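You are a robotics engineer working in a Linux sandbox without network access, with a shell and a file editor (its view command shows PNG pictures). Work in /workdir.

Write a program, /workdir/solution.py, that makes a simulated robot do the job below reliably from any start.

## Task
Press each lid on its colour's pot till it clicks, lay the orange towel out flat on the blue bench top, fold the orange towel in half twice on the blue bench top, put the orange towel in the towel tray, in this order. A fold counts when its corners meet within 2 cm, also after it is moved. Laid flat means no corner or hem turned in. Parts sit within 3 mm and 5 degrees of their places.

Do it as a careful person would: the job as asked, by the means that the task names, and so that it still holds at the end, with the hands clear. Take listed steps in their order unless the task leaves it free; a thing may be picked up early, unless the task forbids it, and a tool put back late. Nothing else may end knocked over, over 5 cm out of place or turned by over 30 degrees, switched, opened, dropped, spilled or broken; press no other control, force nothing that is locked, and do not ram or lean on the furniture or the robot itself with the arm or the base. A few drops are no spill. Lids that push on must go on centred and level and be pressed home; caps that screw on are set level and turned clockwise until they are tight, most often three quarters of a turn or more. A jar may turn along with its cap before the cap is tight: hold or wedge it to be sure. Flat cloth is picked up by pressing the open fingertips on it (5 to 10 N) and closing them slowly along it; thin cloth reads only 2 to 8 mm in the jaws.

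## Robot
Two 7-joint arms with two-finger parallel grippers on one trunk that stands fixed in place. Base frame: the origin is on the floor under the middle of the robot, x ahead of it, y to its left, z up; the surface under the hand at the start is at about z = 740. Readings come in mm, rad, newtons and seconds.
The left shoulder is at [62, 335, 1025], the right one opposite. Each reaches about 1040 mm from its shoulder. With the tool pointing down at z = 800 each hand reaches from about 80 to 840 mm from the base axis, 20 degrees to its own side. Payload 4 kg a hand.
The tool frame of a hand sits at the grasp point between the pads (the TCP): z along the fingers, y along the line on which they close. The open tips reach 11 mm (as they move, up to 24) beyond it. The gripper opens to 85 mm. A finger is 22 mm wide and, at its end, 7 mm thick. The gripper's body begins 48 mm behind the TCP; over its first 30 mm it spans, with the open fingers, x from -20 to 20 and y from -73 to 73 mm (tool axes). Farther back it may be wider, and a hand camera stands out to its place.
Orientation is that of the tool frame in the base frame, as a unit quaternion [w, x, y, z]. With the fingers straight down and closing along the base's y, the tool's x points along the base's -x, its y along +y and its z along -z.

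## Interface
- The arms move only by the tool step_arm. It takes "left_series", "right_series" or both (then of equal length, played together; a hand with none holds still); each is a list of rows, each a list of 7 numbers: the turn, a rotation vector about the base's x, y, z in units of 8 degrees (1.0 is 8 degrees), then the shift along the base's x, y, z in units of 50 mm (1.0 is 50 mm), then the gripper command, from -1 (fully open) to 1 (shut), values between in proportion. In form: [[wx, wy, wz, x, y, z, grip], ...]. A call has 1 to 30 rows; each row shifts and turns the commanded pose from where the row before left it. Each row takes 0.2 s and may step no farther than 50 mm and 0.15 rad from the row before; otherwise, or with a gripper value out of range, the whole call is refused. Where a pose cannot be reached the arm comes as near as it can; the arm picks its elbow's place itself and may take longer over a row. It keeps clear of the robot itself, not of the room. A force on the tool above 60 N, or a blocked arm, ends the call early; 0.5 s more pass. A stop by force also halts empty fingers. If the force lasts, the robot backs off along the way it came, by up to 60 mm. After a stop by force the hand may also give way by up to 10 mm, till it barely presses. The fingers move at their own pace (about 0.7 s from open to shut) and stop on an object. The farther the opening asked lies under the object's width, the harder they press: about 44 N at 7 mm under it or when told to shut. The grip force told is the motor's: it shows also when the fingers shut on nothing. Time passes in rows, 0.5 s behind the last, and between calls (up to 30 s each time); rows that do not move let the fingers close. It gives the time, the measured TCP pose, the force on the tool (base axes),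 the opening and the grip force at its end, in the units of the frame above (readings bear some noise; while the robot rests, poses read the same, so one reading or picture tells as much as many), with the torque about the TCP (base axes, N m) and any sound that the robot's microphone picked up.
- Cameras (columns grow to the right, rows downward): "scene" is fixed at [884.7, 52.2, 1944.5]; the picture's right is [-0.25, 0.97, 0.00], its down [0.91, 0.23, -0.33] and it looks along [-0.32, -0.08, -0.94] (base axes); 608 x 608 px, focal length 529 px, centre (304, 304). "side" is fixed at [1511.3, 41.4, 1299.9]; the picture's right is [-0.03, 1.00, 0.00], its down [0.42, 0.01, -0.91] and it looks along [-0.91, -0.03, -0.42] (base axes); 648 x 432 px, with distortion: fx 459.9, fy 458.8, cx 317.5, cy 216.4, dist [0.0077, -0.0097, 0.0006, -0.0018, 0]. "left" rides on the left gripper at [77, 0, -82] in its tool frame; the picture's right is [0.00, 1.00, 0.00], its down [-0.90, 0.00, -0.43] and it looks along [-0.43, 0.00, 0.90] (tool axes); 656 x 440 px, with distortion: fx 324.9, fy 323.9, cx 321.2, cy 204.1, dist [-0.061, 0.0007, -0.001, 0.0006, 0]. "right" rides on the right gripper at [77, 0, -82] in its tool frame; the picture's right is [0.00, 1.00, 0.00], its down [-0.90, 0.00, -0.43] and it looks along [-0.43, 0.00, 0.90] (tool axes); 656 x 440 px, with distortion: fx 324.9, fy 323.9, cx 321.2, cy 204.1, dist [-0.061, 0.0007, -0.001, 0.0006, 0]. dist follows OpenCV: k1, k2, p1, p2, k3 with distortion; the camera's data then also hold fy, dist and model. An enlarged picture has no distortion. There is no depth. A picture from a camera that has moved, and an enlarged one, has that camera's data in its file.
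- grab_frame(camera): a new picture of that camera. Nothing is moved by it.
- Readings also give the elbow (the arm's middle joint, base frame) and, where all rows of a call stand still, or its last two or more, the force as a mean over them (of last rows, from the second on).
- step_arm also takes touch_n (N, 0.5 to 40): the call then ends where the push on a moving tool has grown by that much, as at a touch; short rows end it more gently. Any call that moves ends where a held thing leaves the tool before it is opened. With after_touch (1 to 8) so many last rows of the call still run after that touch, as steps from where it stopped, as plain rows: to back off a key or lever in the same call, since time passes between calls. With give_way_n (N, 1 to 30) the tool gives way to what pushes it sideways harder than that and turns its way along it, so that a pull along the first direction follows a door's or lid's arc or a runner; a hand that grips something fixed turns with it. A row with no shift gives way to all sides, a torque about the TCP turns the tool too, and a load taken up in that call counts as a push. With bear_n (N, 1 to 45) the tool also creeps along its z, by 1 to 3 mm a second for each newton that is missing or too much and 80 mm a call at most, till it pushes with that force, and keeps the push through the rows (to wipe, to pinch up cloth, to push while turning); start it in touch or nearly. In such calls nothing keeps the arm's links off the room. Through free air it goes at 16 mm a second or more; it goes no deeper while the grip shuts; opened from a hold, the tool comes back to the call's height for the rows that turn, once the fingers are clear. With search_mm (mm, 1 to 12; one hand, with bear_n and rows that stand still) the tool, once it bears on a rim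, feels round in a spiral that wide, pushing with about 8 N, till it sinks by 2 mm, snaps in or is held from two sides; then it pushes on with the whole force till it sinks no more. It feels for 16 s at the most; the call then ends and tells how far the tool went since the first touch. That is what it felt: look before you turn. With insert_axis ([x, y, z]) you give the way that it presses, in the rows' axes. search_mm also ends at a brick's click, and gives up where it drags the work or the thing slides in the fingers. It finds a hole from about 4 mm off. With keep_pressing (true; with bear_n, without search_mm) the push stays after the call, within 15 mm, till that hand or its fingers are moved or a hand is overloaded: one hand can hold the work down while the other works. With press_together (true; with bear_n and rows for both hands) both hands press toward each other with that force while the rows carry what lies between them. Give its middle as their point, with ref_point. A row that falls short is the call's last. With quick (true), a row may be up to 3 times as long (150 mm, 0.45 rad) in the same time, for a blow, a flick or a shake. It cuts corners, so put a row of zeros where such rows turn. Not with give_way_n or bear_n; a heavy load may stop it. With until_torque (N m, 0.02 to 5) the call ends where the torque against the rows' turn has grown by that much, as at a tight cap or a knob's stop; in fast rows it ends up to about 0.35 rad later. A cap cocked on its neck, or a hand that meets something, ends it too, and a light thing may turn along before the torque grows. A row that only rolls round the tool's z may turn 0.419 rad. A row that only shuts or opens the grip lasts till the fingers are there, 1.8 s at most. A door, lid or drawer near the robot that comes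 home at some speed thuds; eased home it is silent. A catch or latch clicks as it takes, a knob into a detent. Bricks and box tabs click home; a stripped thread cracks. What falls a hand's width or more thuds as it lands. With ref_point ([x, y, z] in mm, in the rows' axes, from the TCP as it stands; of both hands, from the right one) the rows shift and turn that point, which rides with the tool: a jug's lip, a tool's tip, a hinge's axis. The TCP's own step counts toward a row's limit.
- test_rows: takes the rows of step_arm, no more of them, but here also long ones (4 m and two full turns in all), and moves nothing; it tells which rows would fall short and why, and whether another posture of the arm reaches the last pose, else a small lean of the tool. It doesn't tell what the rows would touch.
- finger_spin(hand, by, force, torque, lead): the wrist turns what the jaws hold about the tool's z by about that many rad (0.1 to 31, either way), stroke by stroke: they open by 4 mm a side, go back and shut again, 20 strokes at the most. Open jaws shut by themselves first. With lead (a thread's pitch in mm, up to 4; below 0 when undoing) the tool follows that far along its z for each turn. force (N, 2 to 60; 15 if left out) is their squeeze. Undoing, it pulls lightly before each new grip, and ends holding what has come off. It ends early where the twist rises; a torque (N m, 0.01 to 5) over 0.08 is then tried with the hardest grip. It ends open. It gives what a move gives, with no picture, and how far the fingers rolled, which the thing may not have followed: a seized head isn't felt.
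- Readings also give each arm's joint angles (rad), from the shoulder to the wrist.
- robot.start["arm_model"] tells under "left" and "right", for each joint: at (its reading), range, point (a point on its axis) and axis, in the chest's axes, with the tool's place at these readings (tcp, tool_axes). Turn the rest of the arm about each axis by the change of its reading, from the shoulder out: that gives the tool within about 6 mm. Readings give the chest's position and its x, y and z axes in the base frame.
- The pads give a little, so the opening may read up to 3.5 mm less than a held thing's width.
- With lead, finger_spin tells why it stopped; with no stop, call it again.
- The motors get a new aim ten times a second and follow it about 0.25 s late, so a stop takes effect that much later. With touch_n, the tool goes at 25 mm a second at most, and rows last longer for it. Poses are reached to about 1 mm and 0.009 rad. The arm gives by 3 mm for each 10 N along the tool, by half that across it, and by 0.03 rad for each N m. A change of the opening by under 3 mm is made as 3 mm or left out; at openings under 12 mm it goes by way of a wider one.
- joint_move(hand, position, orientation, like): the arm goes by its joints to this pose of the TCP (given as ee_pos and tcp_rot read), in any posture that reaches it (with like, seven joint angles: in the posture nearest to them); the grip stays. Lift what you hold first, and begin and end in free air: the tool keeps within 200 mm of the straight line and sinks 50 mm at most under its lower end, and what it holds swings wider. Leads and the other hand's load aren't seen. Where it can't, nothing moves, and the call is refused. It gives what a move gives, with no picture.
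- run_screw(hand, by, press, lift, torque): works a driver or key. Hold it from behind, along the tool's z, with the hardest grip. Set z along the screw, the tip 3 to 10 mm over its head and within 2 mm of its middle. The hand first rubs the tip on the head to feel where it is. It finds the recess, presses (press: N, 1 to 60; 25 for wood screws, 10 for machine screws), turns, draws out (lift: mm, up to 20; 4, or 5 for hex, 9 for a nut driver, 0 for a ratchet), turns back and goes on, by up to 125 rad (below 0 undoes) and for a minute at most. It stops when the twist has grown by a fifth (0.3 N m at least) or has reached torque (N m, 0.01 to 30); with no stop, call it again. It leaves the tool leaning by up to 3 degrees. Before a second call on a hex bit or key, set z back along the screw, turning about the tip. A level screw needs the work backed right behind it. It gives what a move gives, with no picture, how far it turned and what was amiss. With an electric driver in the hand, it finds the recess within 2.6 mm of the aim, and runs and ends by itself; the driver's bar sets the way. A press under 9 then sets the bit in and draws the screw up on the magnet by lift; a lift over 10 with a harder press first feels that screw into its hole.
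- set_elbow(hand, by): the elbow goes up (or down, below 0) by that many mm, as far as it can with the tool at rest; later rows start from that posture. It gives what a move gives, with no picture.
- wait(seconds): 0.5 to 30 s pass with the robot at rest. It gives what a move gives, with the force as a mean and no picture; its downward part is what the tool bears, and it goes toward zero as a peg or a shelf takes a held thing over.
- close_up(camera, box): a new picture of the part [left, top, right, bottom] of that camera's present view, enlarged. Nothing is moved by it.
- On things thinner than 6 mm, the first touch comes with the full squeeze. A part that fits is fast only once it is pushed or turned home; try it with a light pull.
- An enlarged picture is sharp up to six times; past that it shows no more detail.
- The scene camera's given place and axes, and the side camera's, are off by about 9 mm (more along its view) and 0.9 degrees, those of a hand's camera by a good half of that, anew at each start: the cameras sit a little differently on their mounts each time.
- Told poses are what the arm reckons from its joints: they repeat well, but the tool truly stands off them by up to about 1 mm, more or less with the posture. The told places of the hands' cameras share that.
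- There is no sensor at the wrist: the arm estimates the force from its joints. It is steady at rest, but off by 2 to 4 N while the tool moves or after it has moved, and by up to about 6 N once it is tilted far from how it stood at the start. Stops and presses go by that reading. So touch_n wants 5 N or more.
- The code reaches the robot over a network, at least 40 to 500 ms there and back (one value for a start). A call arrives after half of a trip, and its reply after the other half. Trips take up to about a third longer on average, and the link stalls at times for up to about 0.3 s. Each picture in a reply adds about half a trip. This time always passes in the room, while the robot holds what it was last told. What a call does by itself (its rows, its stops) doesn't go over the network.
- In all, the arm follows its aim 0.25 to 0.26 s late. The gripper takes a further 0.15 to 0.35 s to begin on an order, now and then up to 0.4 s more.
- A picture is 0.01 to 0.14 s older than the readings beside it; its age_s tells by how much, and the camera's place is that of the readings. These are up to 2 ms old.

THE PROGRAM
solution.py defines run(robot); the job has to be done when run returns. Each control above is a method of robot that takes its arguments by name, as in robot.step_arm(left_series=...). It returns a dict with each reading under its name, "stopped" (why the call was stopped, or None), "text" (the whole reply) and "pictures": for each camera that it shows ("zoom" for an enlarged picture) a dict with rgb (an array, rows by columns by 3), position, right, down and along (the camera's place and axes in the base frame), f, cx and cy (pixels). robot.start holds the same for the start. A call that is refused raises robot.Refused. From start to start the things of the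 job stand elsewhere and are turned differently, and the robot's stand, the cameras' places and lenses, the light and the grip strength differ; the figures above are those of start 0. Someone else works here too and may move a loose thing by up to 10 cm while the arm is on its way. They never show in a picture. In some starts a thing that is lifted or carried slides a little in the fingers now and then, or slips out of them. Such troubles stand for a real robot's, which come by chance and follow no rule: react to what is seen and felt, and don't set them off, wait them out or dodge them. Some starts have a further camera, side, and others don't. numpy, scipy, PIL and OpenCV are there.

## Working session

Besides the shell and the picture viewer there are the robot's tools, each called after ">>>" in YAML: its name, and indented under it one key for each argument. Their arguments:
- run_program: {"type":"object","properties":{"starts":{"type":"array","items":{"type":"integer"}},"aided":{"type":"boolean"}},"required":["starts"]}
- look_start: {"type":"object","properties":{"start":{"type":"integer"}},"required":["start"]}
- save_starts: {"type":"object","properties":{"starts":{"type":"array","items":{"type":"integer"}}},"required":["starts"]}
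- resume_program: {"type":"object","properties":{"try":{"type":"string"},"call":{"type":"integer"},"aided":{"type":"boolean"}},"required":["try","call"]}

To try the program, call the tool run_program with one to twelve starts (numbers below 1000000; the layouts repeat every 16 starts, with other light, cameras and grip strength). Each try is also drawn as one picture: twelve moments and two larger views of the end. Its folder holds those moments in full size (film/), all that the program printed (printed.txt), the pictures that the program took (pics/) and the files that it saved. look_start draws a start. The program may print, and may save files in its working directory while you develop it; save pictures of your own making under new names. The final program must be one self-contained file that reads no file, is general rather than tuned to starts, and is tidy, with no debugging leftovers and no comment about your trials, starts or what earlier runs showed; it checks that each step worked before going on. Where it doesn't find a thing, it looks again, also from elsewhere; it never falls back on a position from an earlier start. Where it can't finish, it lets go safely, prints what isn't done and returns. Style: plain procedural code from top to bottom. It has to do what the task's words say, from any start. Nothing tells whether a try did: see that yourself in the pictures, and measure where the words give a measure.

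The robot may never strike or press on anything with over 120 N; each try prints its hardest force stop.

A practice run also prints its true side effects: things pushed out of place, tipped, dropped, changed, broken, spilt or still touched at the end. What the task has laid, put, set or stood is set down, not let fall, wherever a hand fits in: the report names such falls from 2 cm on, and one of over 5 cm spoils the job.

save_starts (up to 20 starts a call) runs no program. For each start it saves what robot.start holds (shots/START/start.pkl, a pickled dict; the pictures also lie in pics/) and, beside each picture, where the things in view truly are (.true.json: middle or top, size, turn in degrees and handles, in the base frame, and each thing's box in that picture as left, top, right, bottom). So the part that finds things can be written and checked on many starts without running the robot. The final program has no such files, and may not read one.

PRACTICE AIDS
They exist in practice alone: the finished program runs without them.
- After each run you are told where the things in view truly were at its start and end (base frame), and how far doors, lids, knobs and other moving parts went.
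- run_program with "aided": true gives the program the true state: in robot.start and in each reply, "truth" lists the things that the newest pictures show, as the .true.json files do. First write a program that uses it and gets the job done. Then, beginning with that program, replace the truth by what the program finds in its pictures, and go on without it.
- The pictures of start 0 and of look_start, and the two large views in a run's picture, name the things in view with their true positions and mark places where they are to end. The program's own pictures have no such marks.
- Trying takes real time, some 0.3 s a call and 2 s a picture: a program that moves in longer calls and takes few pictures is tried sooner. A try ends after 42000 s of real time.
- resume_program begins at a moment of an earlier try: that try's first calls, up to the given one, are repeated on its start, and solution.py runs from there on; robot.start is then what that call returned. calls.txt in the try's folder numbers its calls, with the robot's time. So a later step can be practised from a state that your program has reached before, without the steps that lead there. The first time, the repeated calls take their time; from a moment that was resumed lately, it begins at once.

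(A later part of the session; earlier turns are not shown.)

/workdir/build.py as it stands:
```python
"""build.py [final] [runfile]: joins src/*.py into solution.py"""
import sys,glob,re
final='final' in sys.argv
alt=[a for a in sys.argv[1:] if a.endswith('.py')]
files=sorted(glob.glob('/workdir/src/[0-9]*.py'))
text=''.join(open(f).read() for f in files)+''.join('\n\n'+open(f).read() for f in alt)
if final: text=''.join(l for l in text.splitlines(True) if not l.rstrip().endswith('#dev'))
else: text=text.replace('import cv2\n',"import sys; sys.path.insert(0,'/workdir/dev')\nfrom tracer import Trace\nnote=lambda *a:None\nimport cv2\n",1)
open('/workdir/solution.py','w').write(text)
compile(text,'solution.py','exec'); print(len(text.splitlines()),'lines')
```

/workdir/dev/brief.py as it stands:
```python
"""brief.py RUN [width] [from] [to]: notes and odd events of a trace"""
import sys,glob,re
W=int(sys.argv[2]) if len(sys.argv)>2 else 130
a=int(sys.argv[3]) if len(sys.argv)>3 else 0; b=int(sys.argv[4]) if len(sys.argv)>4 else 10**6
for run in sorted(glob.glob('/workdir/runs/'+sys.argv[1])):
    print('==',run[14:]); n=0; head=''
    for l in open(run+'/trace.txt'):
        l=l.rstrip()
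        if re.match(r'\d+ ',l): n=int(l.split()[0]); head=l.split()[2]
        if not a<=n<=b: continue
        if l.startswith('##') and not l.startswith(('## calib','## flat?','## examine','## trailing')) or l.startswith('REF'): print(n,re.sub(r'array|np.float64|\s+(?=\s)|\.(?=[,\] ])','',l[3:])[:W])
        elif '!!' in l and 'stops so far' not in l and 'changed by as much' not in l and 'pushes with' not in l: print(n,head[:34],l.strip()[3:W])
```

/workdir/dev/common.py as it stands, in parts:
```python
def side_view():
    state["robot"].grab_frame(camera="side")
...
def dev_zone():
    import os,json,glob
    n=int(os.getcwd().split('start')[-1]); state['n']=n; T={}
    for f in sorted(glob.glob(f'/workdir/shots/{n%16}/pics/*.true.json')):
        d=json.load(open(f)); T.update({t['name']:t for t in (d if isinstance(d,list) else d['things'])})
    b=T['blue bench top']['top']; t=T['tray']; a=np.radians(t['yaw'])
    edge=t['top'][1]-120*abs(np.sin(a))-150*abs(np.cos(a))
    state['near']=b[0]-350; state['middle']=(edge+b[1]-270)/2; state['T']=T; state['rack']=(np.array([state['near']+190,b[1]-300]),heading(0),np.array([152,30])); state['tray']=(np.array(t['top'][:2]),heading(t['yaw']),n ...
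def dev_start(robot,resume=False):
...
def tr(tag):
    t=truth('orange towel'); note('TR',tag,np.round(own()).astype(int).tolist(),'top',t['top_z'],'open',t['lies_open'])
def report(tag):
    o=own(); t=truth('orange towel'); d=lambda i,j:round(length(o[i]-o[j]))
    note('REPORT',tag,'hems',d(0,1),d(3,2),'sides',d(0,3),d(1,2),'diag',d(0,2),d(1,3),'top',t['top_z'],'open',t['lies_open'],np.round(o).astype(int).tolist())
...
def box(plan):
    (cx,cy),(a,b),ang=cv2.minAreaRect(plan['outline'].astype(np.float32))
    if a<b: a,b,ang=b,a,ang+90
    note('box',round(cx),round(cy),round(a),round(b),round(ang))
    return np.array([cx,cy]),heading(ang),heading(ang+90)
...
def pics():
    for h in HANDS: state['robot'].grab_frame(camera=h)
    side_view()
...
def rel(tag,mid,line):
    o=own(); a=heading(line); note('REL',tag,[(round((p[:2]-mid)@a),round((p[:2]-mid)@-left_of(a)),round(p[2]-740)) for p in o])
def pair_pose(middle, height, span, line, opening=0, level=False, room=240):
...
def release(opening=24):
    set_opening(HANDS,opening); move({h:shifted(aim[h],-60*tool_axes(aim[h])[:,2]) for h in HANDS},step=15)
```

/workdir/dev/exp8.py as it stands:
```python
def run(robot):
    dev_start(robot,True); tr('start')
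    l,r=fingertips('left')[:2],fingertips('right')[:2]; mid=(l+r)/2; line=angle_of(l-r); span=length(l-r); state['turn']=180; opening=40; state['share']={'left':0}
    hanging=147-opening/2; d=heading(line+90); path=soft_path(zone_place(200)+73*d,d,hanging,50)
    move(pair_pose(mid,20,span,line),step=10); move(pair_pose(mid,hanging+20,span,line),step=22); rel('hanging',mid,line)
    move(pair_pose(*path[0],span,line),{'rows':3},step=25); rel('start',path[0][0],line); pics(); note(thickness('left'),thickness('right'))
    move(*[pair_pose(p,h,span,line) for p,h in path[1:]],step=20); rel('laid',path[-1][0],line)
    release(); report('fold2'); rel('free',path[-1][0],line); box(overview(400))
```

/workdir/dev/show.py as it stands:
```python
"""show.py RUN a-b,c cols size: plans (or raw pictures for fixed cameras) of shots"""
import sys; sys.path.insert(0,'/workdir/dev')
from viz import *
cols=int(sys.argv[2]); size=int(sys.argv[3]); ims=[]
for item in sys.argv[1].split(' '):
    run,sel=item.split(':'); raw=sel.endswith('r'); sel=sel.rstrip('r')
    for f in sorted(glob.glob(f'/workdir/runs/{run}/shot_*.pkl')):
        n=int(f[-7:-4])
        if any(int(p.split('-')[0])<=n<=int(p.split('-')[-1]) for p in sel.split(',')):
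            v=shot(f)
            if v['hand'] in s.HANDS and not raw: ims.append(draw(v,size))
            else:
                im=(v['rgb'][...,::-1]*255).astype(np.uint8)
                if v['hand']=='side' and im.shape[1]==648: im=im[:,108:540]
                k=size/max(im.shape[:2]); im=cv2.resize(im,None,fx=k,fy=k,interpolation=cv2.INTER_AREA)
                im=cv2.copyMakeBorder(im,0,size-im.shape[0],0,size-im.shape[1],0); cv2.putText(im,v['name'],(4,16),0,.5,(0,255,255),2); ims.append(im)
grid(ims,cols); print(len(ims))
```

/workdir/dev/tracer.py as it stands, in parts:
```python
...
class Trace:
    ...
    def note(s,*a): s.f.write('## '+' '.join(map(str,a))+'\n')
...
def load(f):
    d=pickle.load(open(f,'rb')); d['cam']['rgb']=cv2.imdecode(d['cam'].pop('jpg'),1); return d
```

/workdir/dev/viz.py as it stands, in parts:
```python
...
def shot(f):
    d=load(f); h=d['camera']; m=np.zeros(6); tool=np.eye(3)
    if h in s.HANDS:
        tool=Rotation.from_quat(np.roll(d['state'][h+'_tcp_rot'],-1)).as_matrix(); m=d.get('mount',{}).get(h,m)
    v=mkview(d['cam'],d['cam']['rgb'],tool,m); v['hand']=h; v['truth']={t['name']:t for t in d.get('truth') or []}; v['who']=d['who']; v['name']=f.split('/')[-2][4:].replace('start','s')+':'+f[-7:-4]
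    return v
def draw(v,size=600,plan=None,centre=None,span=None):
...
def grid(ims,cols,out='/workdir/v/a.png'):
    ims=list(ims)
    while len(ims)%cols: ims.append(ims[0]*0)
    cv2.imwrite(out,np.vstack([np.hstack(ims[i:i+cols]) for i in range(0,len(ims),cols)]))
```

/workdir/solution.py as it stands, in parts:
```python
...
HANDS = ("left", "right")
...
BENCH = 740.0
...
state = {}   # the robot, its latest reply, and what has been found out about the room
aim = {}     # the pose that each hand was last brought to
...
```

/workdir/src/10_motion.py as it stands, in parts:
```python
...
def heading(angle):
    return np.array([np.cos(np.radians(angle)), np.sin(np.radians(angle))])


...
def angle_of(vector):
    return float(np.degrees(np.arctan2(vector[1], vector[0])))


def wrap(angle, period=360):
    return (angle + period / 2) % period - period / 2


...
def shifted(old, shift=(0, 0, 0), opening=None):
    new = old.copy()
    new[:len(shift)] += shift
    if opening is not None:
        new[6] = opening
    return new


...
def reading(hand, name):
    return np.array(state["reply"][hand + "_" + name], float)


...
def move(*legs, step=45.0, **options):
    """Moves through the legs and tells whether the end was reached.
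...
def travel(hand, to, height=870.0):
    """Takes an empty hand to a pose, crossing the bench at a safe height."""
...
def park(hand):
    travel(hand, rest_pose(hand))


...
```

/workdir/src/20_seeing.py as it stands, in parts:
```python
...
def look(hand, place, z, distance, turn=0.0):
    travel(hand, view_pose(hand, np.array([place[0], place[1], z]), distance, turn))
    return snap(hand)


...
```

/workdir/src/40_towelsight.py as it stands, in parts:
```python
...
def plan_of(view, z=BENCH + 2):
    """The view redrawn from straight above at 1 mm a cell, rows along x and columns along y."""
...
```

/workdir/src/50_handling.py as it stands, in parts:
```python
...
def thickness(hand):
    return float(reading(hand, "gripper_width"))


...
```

>>> resume_program:
  try: "025_start1"
  call: 109
  aided: true

```text
start 1: the program ran to its end; ended at 302 s after 13 calls; force stops 0; side effects: none; picture: runs/026_start1/film.png
truly, at the start (base frame, mm): red pot lid middle [498.0, -451.0, 746.0], turned -143.0 degrees; yellow pot lid middle [761.0, -437.0, 746.0], turned 164.0 degrees; green pot lid middle [372.0, -310.0, 746.0], turned 126.0 degrees; purple pot lid middle [460.0, -354.0, 746.0], turned -104.0 degrees; orange towel middle [543.0, 25.0, 758.0], its own corners [[528.0, -24.0, 741.0], [603.0, -65.0, 762.0], [643.0, 60.0, 741.0], [446.0, 154.0, 741.0]], 26% lying open; blue bench top top [680.0, 50.0, 740.0], turned -90.0 degrees; tray top [537.0, 434.0, 744.0], turned -109.0 degrees; towel tray middle [537.0, 434.0, 757.0], turned -109.0 degrees
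truly, at the end (base frame, mm): red pot lid middle [498.0, -451.0, 746.0], turned -143.0 degrees; yellow pot lid middle [761.0, -437.0, 746.0], turned 164.0 degrees; green pot lid middle [372.0, -310.0, 746.0], turned 126.0 degrees; purple pot lid middle [460.0, -354.0, 746.0], turned -104.0 degrees; orange towel middle [529.0, 39.0, 745.0], its own corners [[643.0, 67.0, 744.0], [649.0, 46.0, 757.0], [659.0, 44.0, 744.0], [652.0, 48.0, 741.0]], 26% lying open; blue bench top top [680.0, 50.0, 740.0], turned -90.0 degrees; tray top [537.0, 434.0, 744.0], turned -109.0 degrees; towel tray middle [537.0, 434.0, 757.0], turned -109.0 degrees
```

```bash
cd /workdir; python3 dev/brief.py '026_start1' 260; python3 dev/show.py '026_start1:1-30r' 2 656
```

```text
== 026_start1
0 TR start [[522, 184, 744], [681, -15, 753], [687, -19, 741], [519, 184, 744]] top 764.0 open 0.46
2 REL hanging [(108, -17, 21), (104, 24, 27), (110, 3, 12), (106, 2, 17)]
3 REL start [(107, -11, 13), (104, 28, 21), (110, -2, 6), (107, -4, 9)]
6 2.9 3.2
7 REL laid [(116, 105, 4), (108, 125, 18), (115, 133, 5), (112, 126, 1)]
9 REPORT fold2 hems 25 9 sides 21 17 diag 28 16 top 769.0 open 0.26 [[643, 67, 744], [649, 46, 757], [659, 44, 744], [652, 48, 741]]
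9 REL free [(113, 114, 4), (104, 134, 17), (110, 142, 4), (108, 135, 1)]
13 box 527 35 221 153 38
4
```

View /workdir/v/a.png

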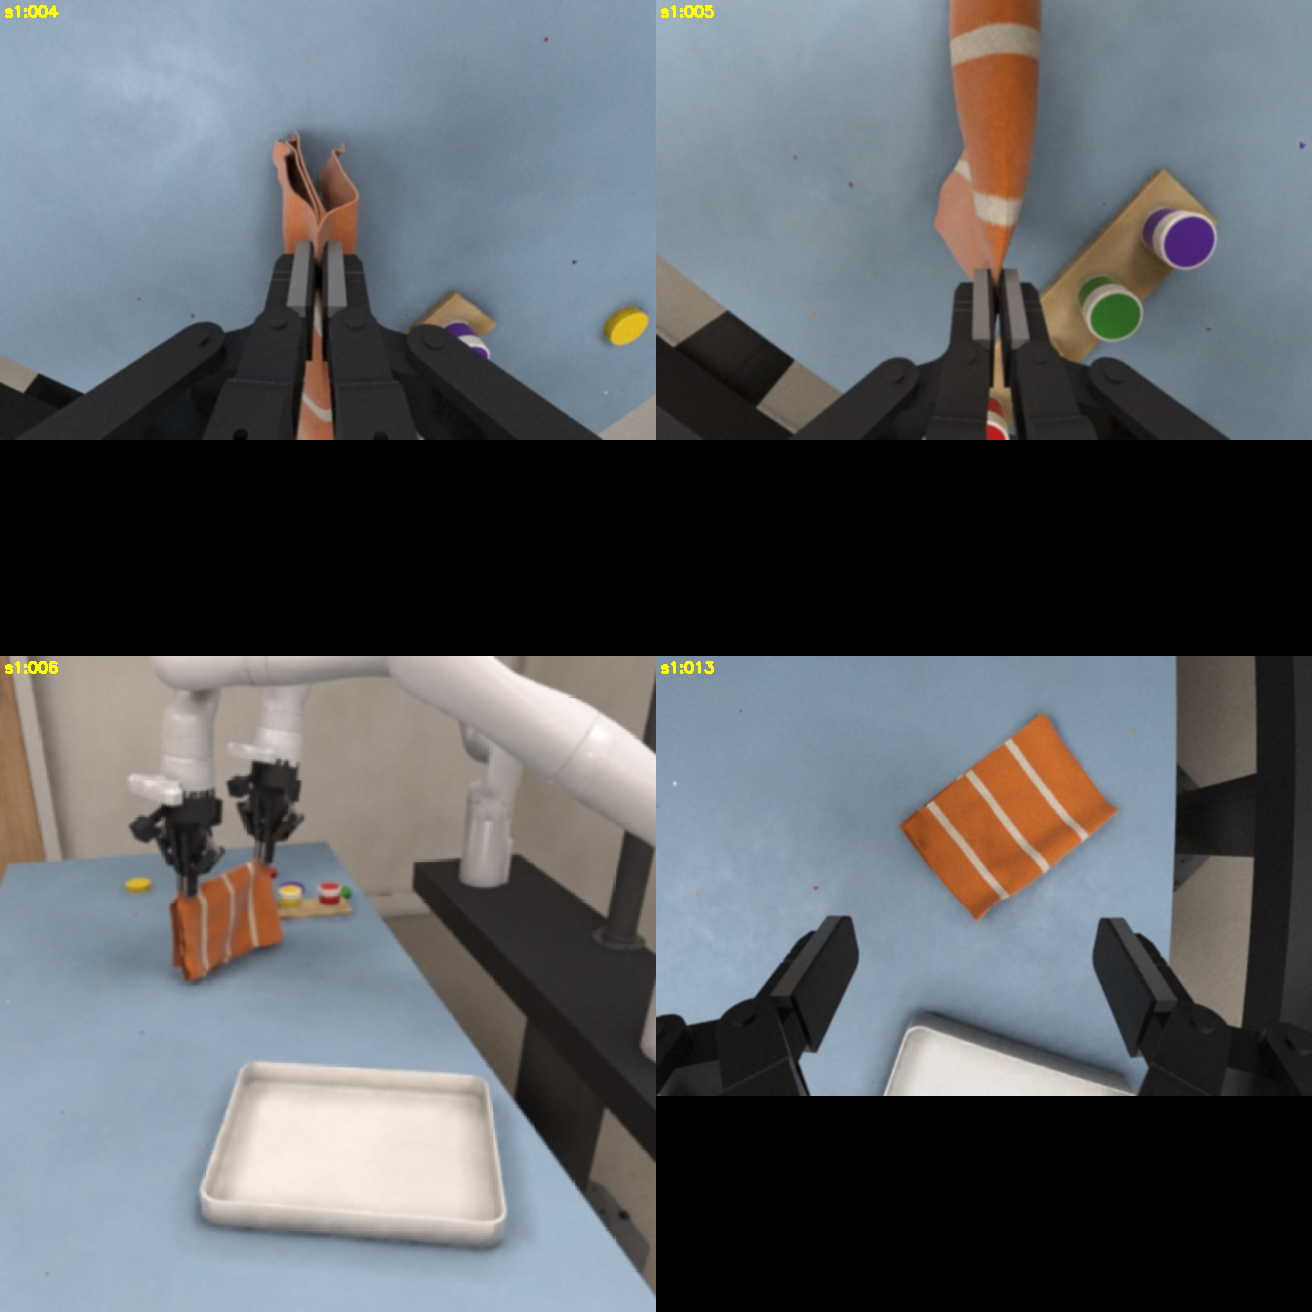

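```bash
cd /workdir; sed -i "s/np.array(t\['top'\]\[:2\]),heading(t\['yaw'\]),np.array(\[150,120\])/np.array(t['top'][:2]),heading(t['yaw']+90),np.array([150,120])/; s/edge=t\['top'\]\[1\]-120\*abs(np.sin(a))-150\*abs(np.cos(a))/edge=t['top'][1]-120*abs(np.sin(a))-150*abs(np.cos(a))/" dev/common.py; grep -n "tray" dev/common.py | cut -c1-330
cat > dev/exp9.py <<'E'
def run(robot):
    dev_start(robot,True); tr('start'); line=38; d=heading(line+90); centre=np.array([527,35.]); span=175
    state['turn']=180; state['share']={'left':0}; opening=44; inside=28
    mid=centre+d*(76-inside+opening/2); low=pair_pose(mid,-2,span,line,opening,True)
    for h,at in low.items(): travel(h,shifted(at,[0,0,60]),height=at[2]+90)
    state['robot'].grab_frame(camera='left')
    move({h:shifted(at,[0,0,14]) for h,at in low.items()},step=15); move(low,step=5,touch_n=6)
    ops=[*np.arange(opening-6,11,-6),0]
    move({'rows':2},*[{h:shifted(aim[h],-d*(opening-max(o,6))/2,o) for h in HANDS} for o in ops],{'rows':2},bear_n=9)
    note([(thickness(h),reading(h,'grasp_force')) for h in HANDS]); mid=mid-d*19; rel('pinched',mid,line); state['robot'].grab_frame(camera='left')
    move(pair_pose(mid,20,span,line),step=10); move(pair_pose(mid,190,span,line),step=22); rel('hanging',mid,line); pics()
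    c,al,_=state['tray']; line2=wrap(angle_of(al),180)+6; d=heading(line2-90); state['share']={}
    to=c-140*d
    note(move(*[pair_pose(mid+p*(to-mid),190,span,line+p*(line2-line)) for p in(.25,.5,.75,1)],step=30), {h:np.round(aim[h]) for h in HANDS})
    move(pair_pose(to,142,span,line2),{'rows':2},step=20); rel('start',to,line2); side_view()
    move(*[pair_pose(c+w*d,h,span,line2) for w,h in((-100,100),(-60,60),(-20,32))],step=15); side_view()
    move(pair_pose(c+58*d,16,span,line2),step=15); rel('laid',c,line2)
    release(); report('tray'); rel('free',c,line2); park('right'); box(plan_of(look('left',c,BENCH,350)))
E
python3 build.py dev/common.py dev/exp9.py
```

```text
12:    b=T['blue bench top']['top']; t=T['tray']; a=np.radians(t['yaw'])
14:    state['near']=b[0]-350; state['middle']=(edge+b[1]-270)/2; state['T']=T; state['rack']=(np.array([state['near']+190,b[1]-300]),heading(0),np.array([152,30])); state['tray']=(np.array(t['top'][:2]),heading(t['yaw']+90),np.array([150,120])); state['twist']={}
1171 lines
```

>>> resume_program:
  try: "026_start1"
  call: 122
  aided: true

```text
start 1: the program ran to its end; ended at 346 s after 24 calls; force stops 0; side effects: none; picture: runs/027_start1/film.png
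truly, at the start (base frame, mm): red pot lid middle [498.0, -451.0, 746.0], turned -143.0 degrees; yellow pot lid middle [761.0, -437.0, 746.0], turned 164.0 degrees; green pot lid middle [372.0, -310.0, 746.0], turned 126.0 degrees; purple pot lid middle [460.0, -354.0, 746.0], turned -104.0 degrees; orange towel middle [543.0, 25.0, 758.0], its own corners [[528.0, -24.0, 741.0], [603.0, -65.0, 762.0], [643.0, 60.0, 741.0], [446.0, 154.0, 741.0]], 26% lying open; blue bench top top [680.0, 50.0, 740.0], turned -90.0 degrees; tray top [537.0, 434.0, 744.0], turned -109.0 degrees; towel tray middle [537.0, 434.0, 757.0], turned -109.0 degrees
truly, at the end (base frame, mm): red pot lid middle [498.0, -451.0, 746.0], turned -143.0 degrees; yellow pot lid middle [761.0, -437.0, 746.0], turned 164.0 degrees; green pot lid middle [372.0, -310.0, 746.0], turned 126.0 degrees; purple pot lid middle [460.0, -354.0, 746.0], turned -104.0 degrees; orange towel middle [541.0, 429.0, 748.0], its own corners [[653.0, 469.0, 751.0], [659.0, 455.0, 745.0], [662.0, 474.0, 745.0], [656.0, 474.0, 747.0]], 27% lying open; blue bench top top [680.0, 50.0, 740.0], turned -90.0 degrees; tray top [537.0, 434.0, 744.0], turned -109.0 degrees; towel tray middle [537.0, 434.0, 757.0], turned -109.0 degrees
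```

```bash
cd /workdir; python3 dev/brief.py '027_start1' 260; python3 dev/show.py '027_start1:1-40r' 3 520
```

```text
== 027_start1
0 TR start [[643, 67, 744], [649, 46, 757], [659, 44, 744], [652, 48, 741]] top 769.0 open 0.26
6 [(4.3, (18.7)), (7.2, (20.3))]
6 REL pinched [(111, 101, 4), (103, 115, 19), (109, 130, 4), (106, 122, 1)]
9 REL hanging [(107, -1, 71), (105, 26, 80), (111, 3, 58), (108, 2, 60)]
13 True {'left': ([654, 551, 954, -0, -0, 167, 0]), 'right': ([474, 571, 952, 26, 56, 167, 0])}
14 REL start [(98, -10, 23), (103, 20, 30), (104, -3, 9), (99, -4, 10)]
18 REL laid [(106, -61, 11), (115, -50, 5), (112, -69, 5), (107, -68, 7)]
20 REPORT tray hems 16 6 sides 7 19 diag 12 19 top 762.0 open 0.27 [[653, 469, 751], [659, 455, 745], [662, 474, 745], [656, 474, 747]]
20 REL free [(105, -60, 11), (114, -48, 5), (113, -67, 5), (107, -66, 7)]
24 box 537 429 224 158 165
8
```

View /workdir/v/a.png

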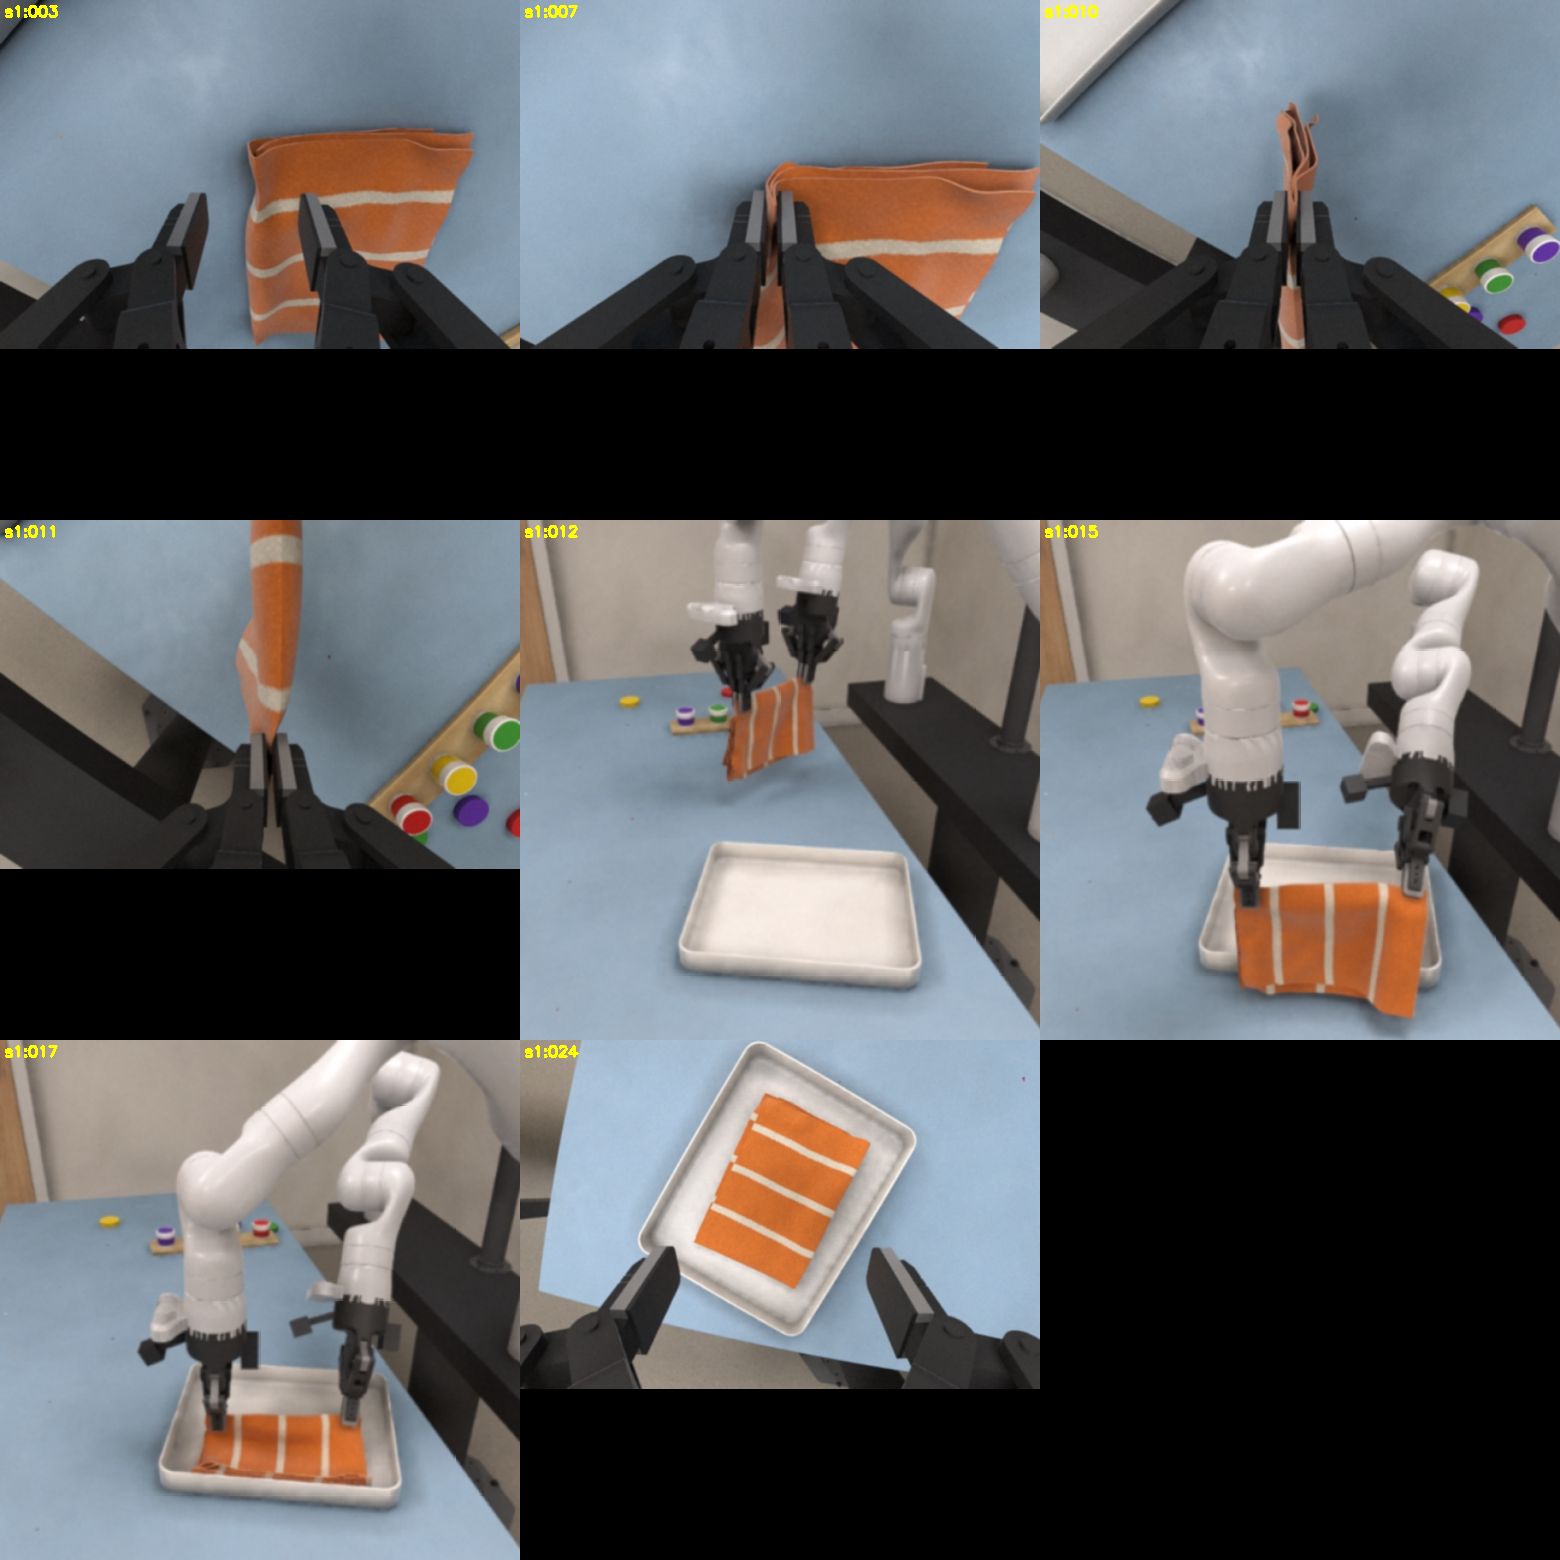

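```bash
cd /workdir; cat dev/viz.py; for s in 0 1 2 3 4 5 6 8; do echo "== $s"; grep -B3 "## ACTION\|## REPORT flat" runs/012_start$s/trace.txt | grep "^[0-9]* grab\|ACTION" | cut -c1-60 | awk '{printf "%s ", ($1=="##"? $3 : $1)}'; echo; tail -400 runs/012_start$s/trace.txt | grep -o "t=[0-9.]* real=[0-9]*" | tail -1; done; for r in 006_start0 008_start0 008_start5 007_start0; do grep -o "t=[0-9.]* real=[0-9]*" runs/$r/trace.txt | tail -1; done
```

```text
import sys,glob,json,os; sys.path.insert(0,'/workdir'); sys.path.insert(0,'/workdir/dev')
import numpy as np, cv2, importlib, pickle
import solution as s
from tracer import load
from scipy.spatial.transform import Rotation
def mkview(p,rgb,tool=np.eye(3),m=np.zeros(6)):
    sm=cv2.GaussianBlur(rgb,(0,0),.8).astype(np.float32)/255
    return dict(rgb=sm,hsv=cv2.cvtColor(sm,cv2.COLOR_RGB2HSV),tool=tool,place=np.array(p['position'])+tool@m[:3],axes=Rotation.from_rotvec(tool@m[3:]).as_matrix()@np.column_stack([p['right'],p['down'],p['along']]),
      lens=np.array([[p['f'],0,p['cx']],[0,p.get('fy',p['f']),p['cy']],[0,0,1]],float),distortion=np.array(p.get('dist',np.zeros(5)),float))
def shot(f):
    d=load(f); h=d['camera']; m=np.zeros(6); tool=np.eye(3)
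    if h in s.HANDS:
        tool=Rotation.from_quat(np.roll(d['state'][h+'_tcp_rot'],-1)).as_matrix(); m=d.get('mount',{}).get(h,m)
    v=mkview(d['cam'],d['cam']['rgb'],tool,m); v['hand']=h; v['truth']={t['name']:t for t in d.get('truth') or []}; v['who']=d['who']; v['name']=f.split('/')[-2][4:].replace('start','s')+':'+f[-7:-4]
    return v
def draw(v,size=600,plan=None,centre=None,span=None):
    plan=plan or s.plan_of(v); im=np.ascontiguousarray((plan['rgb'][...,::-1]*255).astype(np.uint8))
    P=lambda p:(int(round(p[1]-s.PLAN_ORIGIN[1])),int(round(p[0]-s.PLAN_ORIGIN[0])))
    for p in plan['outline']: im[P(p)[::-1]]=(255,0,0)
    for c in s.corners_of(plan):
        col=(0,255,0) if c['flaw']<1 else (0,0,255)
        cv2.line(im,P(c['tip']),P(c['tip']+45*c['hem']),col,2); cv2.line(im,P(c['tip']),P(c['tip']+45*c['side']),col,1)
        cv2.putText(im,f"{c['flaw']:.1f}/{np.argmax(c['flaws'])}",P(c['tip']-c['inward']*22+[0,-22]),0,.5,(0,0,0),2)
    t=v.get('truth',{}).get('orange towel')
    if t:
        for i,c in enumerate(t['own_corners']): cv2.circle(im,P(c),4,(255,0,255),-1 if c[2]<752 else 1)
    if centre is None:
        a=v['axes'][:,2]; centre=(v['place']+a*(742-v['place'][2])/a[2])[:2]
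    span=span or min(700,(v['place'][2]-740)*1.6)
    k=size/span; c=P(centre); im=cv2.warpAffine(im,np.array([[k,0,size/2-k*c[0]],[0,k,size/2-k*c[1]]]),(size,size))
    cv2.putText(im,v.get('name',''),(4,16),0,.5,(0,255,255),2)
    return im
def grid(ims,cols,out='/workdir/v/a.png'):
    ims=list(ims)
    while len(ims)%cols: ims.append(ims[0]*0)
    cv2.imwrite(out,np.vstack([np.hstack(ims[i:i+cols]) for i in range(0,len(ims),cols)]))
== 0
8 triangle 76 triangle 117 triangle 169 draw 179 ('hem', 
t=477.0 real=5580
== 1
5 triangle 56 draw 67 
t=196.7 real=2472
== 2
8 ('hem', 36 draw 46 ('hem', 73 triangle 91 triangle 
t=327.7 real=3567
== 3
5 triangle 65 ('hem', 102 draw 112 ('hem', 142 draw 
t=368.2 real=4523
== 4
5 triangle 79 ('hem', 116 draw 126 ('hem', 154 draw 
t=387.9 real=4613
== 5
8 triangle 60 triangle 130 draw 140 ('hem', 177 draw 
t=433.8 real=5265
== 6
8 triangle 51 triangle 89 triangle 165 ('hem', 194 ('hem', 
t=534.5 real=5932
== 8
9 triangle 61 triangle 139 draw 149 ('hem', 182 draw 
t=474.7 real=5722
t=84.0 real=197
t=501.8 real=3970
t=673.5 real=5825
t=224.7 real=601
```

```bash
cd /workdir; cat > dev/ov.py <<'E'
"""ov.py RUNGLOB cols size [least area]: overview plans, cropped round the towel"""
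import sys; sys.path.insert(0,'/workdir/dev')
from viz import *
ims=[]; least=float(sys.argv[4]) if len(sys.argv)>4 else 0; size=int(sys.argv[3])
for pat in sys.argv[1].split():
  fs=sorted(glob.glob(f'/workdir/runs/{pat}/shot_*.pkl'))
  for i,f in enumerate(fs):
    d=pickle.load(open(f,'rb'))
    if 'overview' not in d['who']: continue
    if i+1<len(fs) and 'overview' in pickle.load(open(fs[i+1],'rb'))['who'] and 0<int(fs[i+1][-7:-4])-int(f[-7:-4])<5: continue
    v=shot(f); p=s.plan_of(v)
    if len(p['outline'])==0: continue
    a=cv2.contourArea(p['outline'].astype(np.float32))/426/294
    if a<least: continue
    im=draw(v,size,p,(p['outline'].min(0)+p['outline'].max(0))/2,520); cv2.putText(im,f'{a:.2f}',(4,34),0,.5,(0,255,255),2); ims.append(im)
grid(ims,int(sys.argv[2])); print(len(ims))
E
python3 dev/ov.py '012_*' 5 320 0.7
```

```text
18
```

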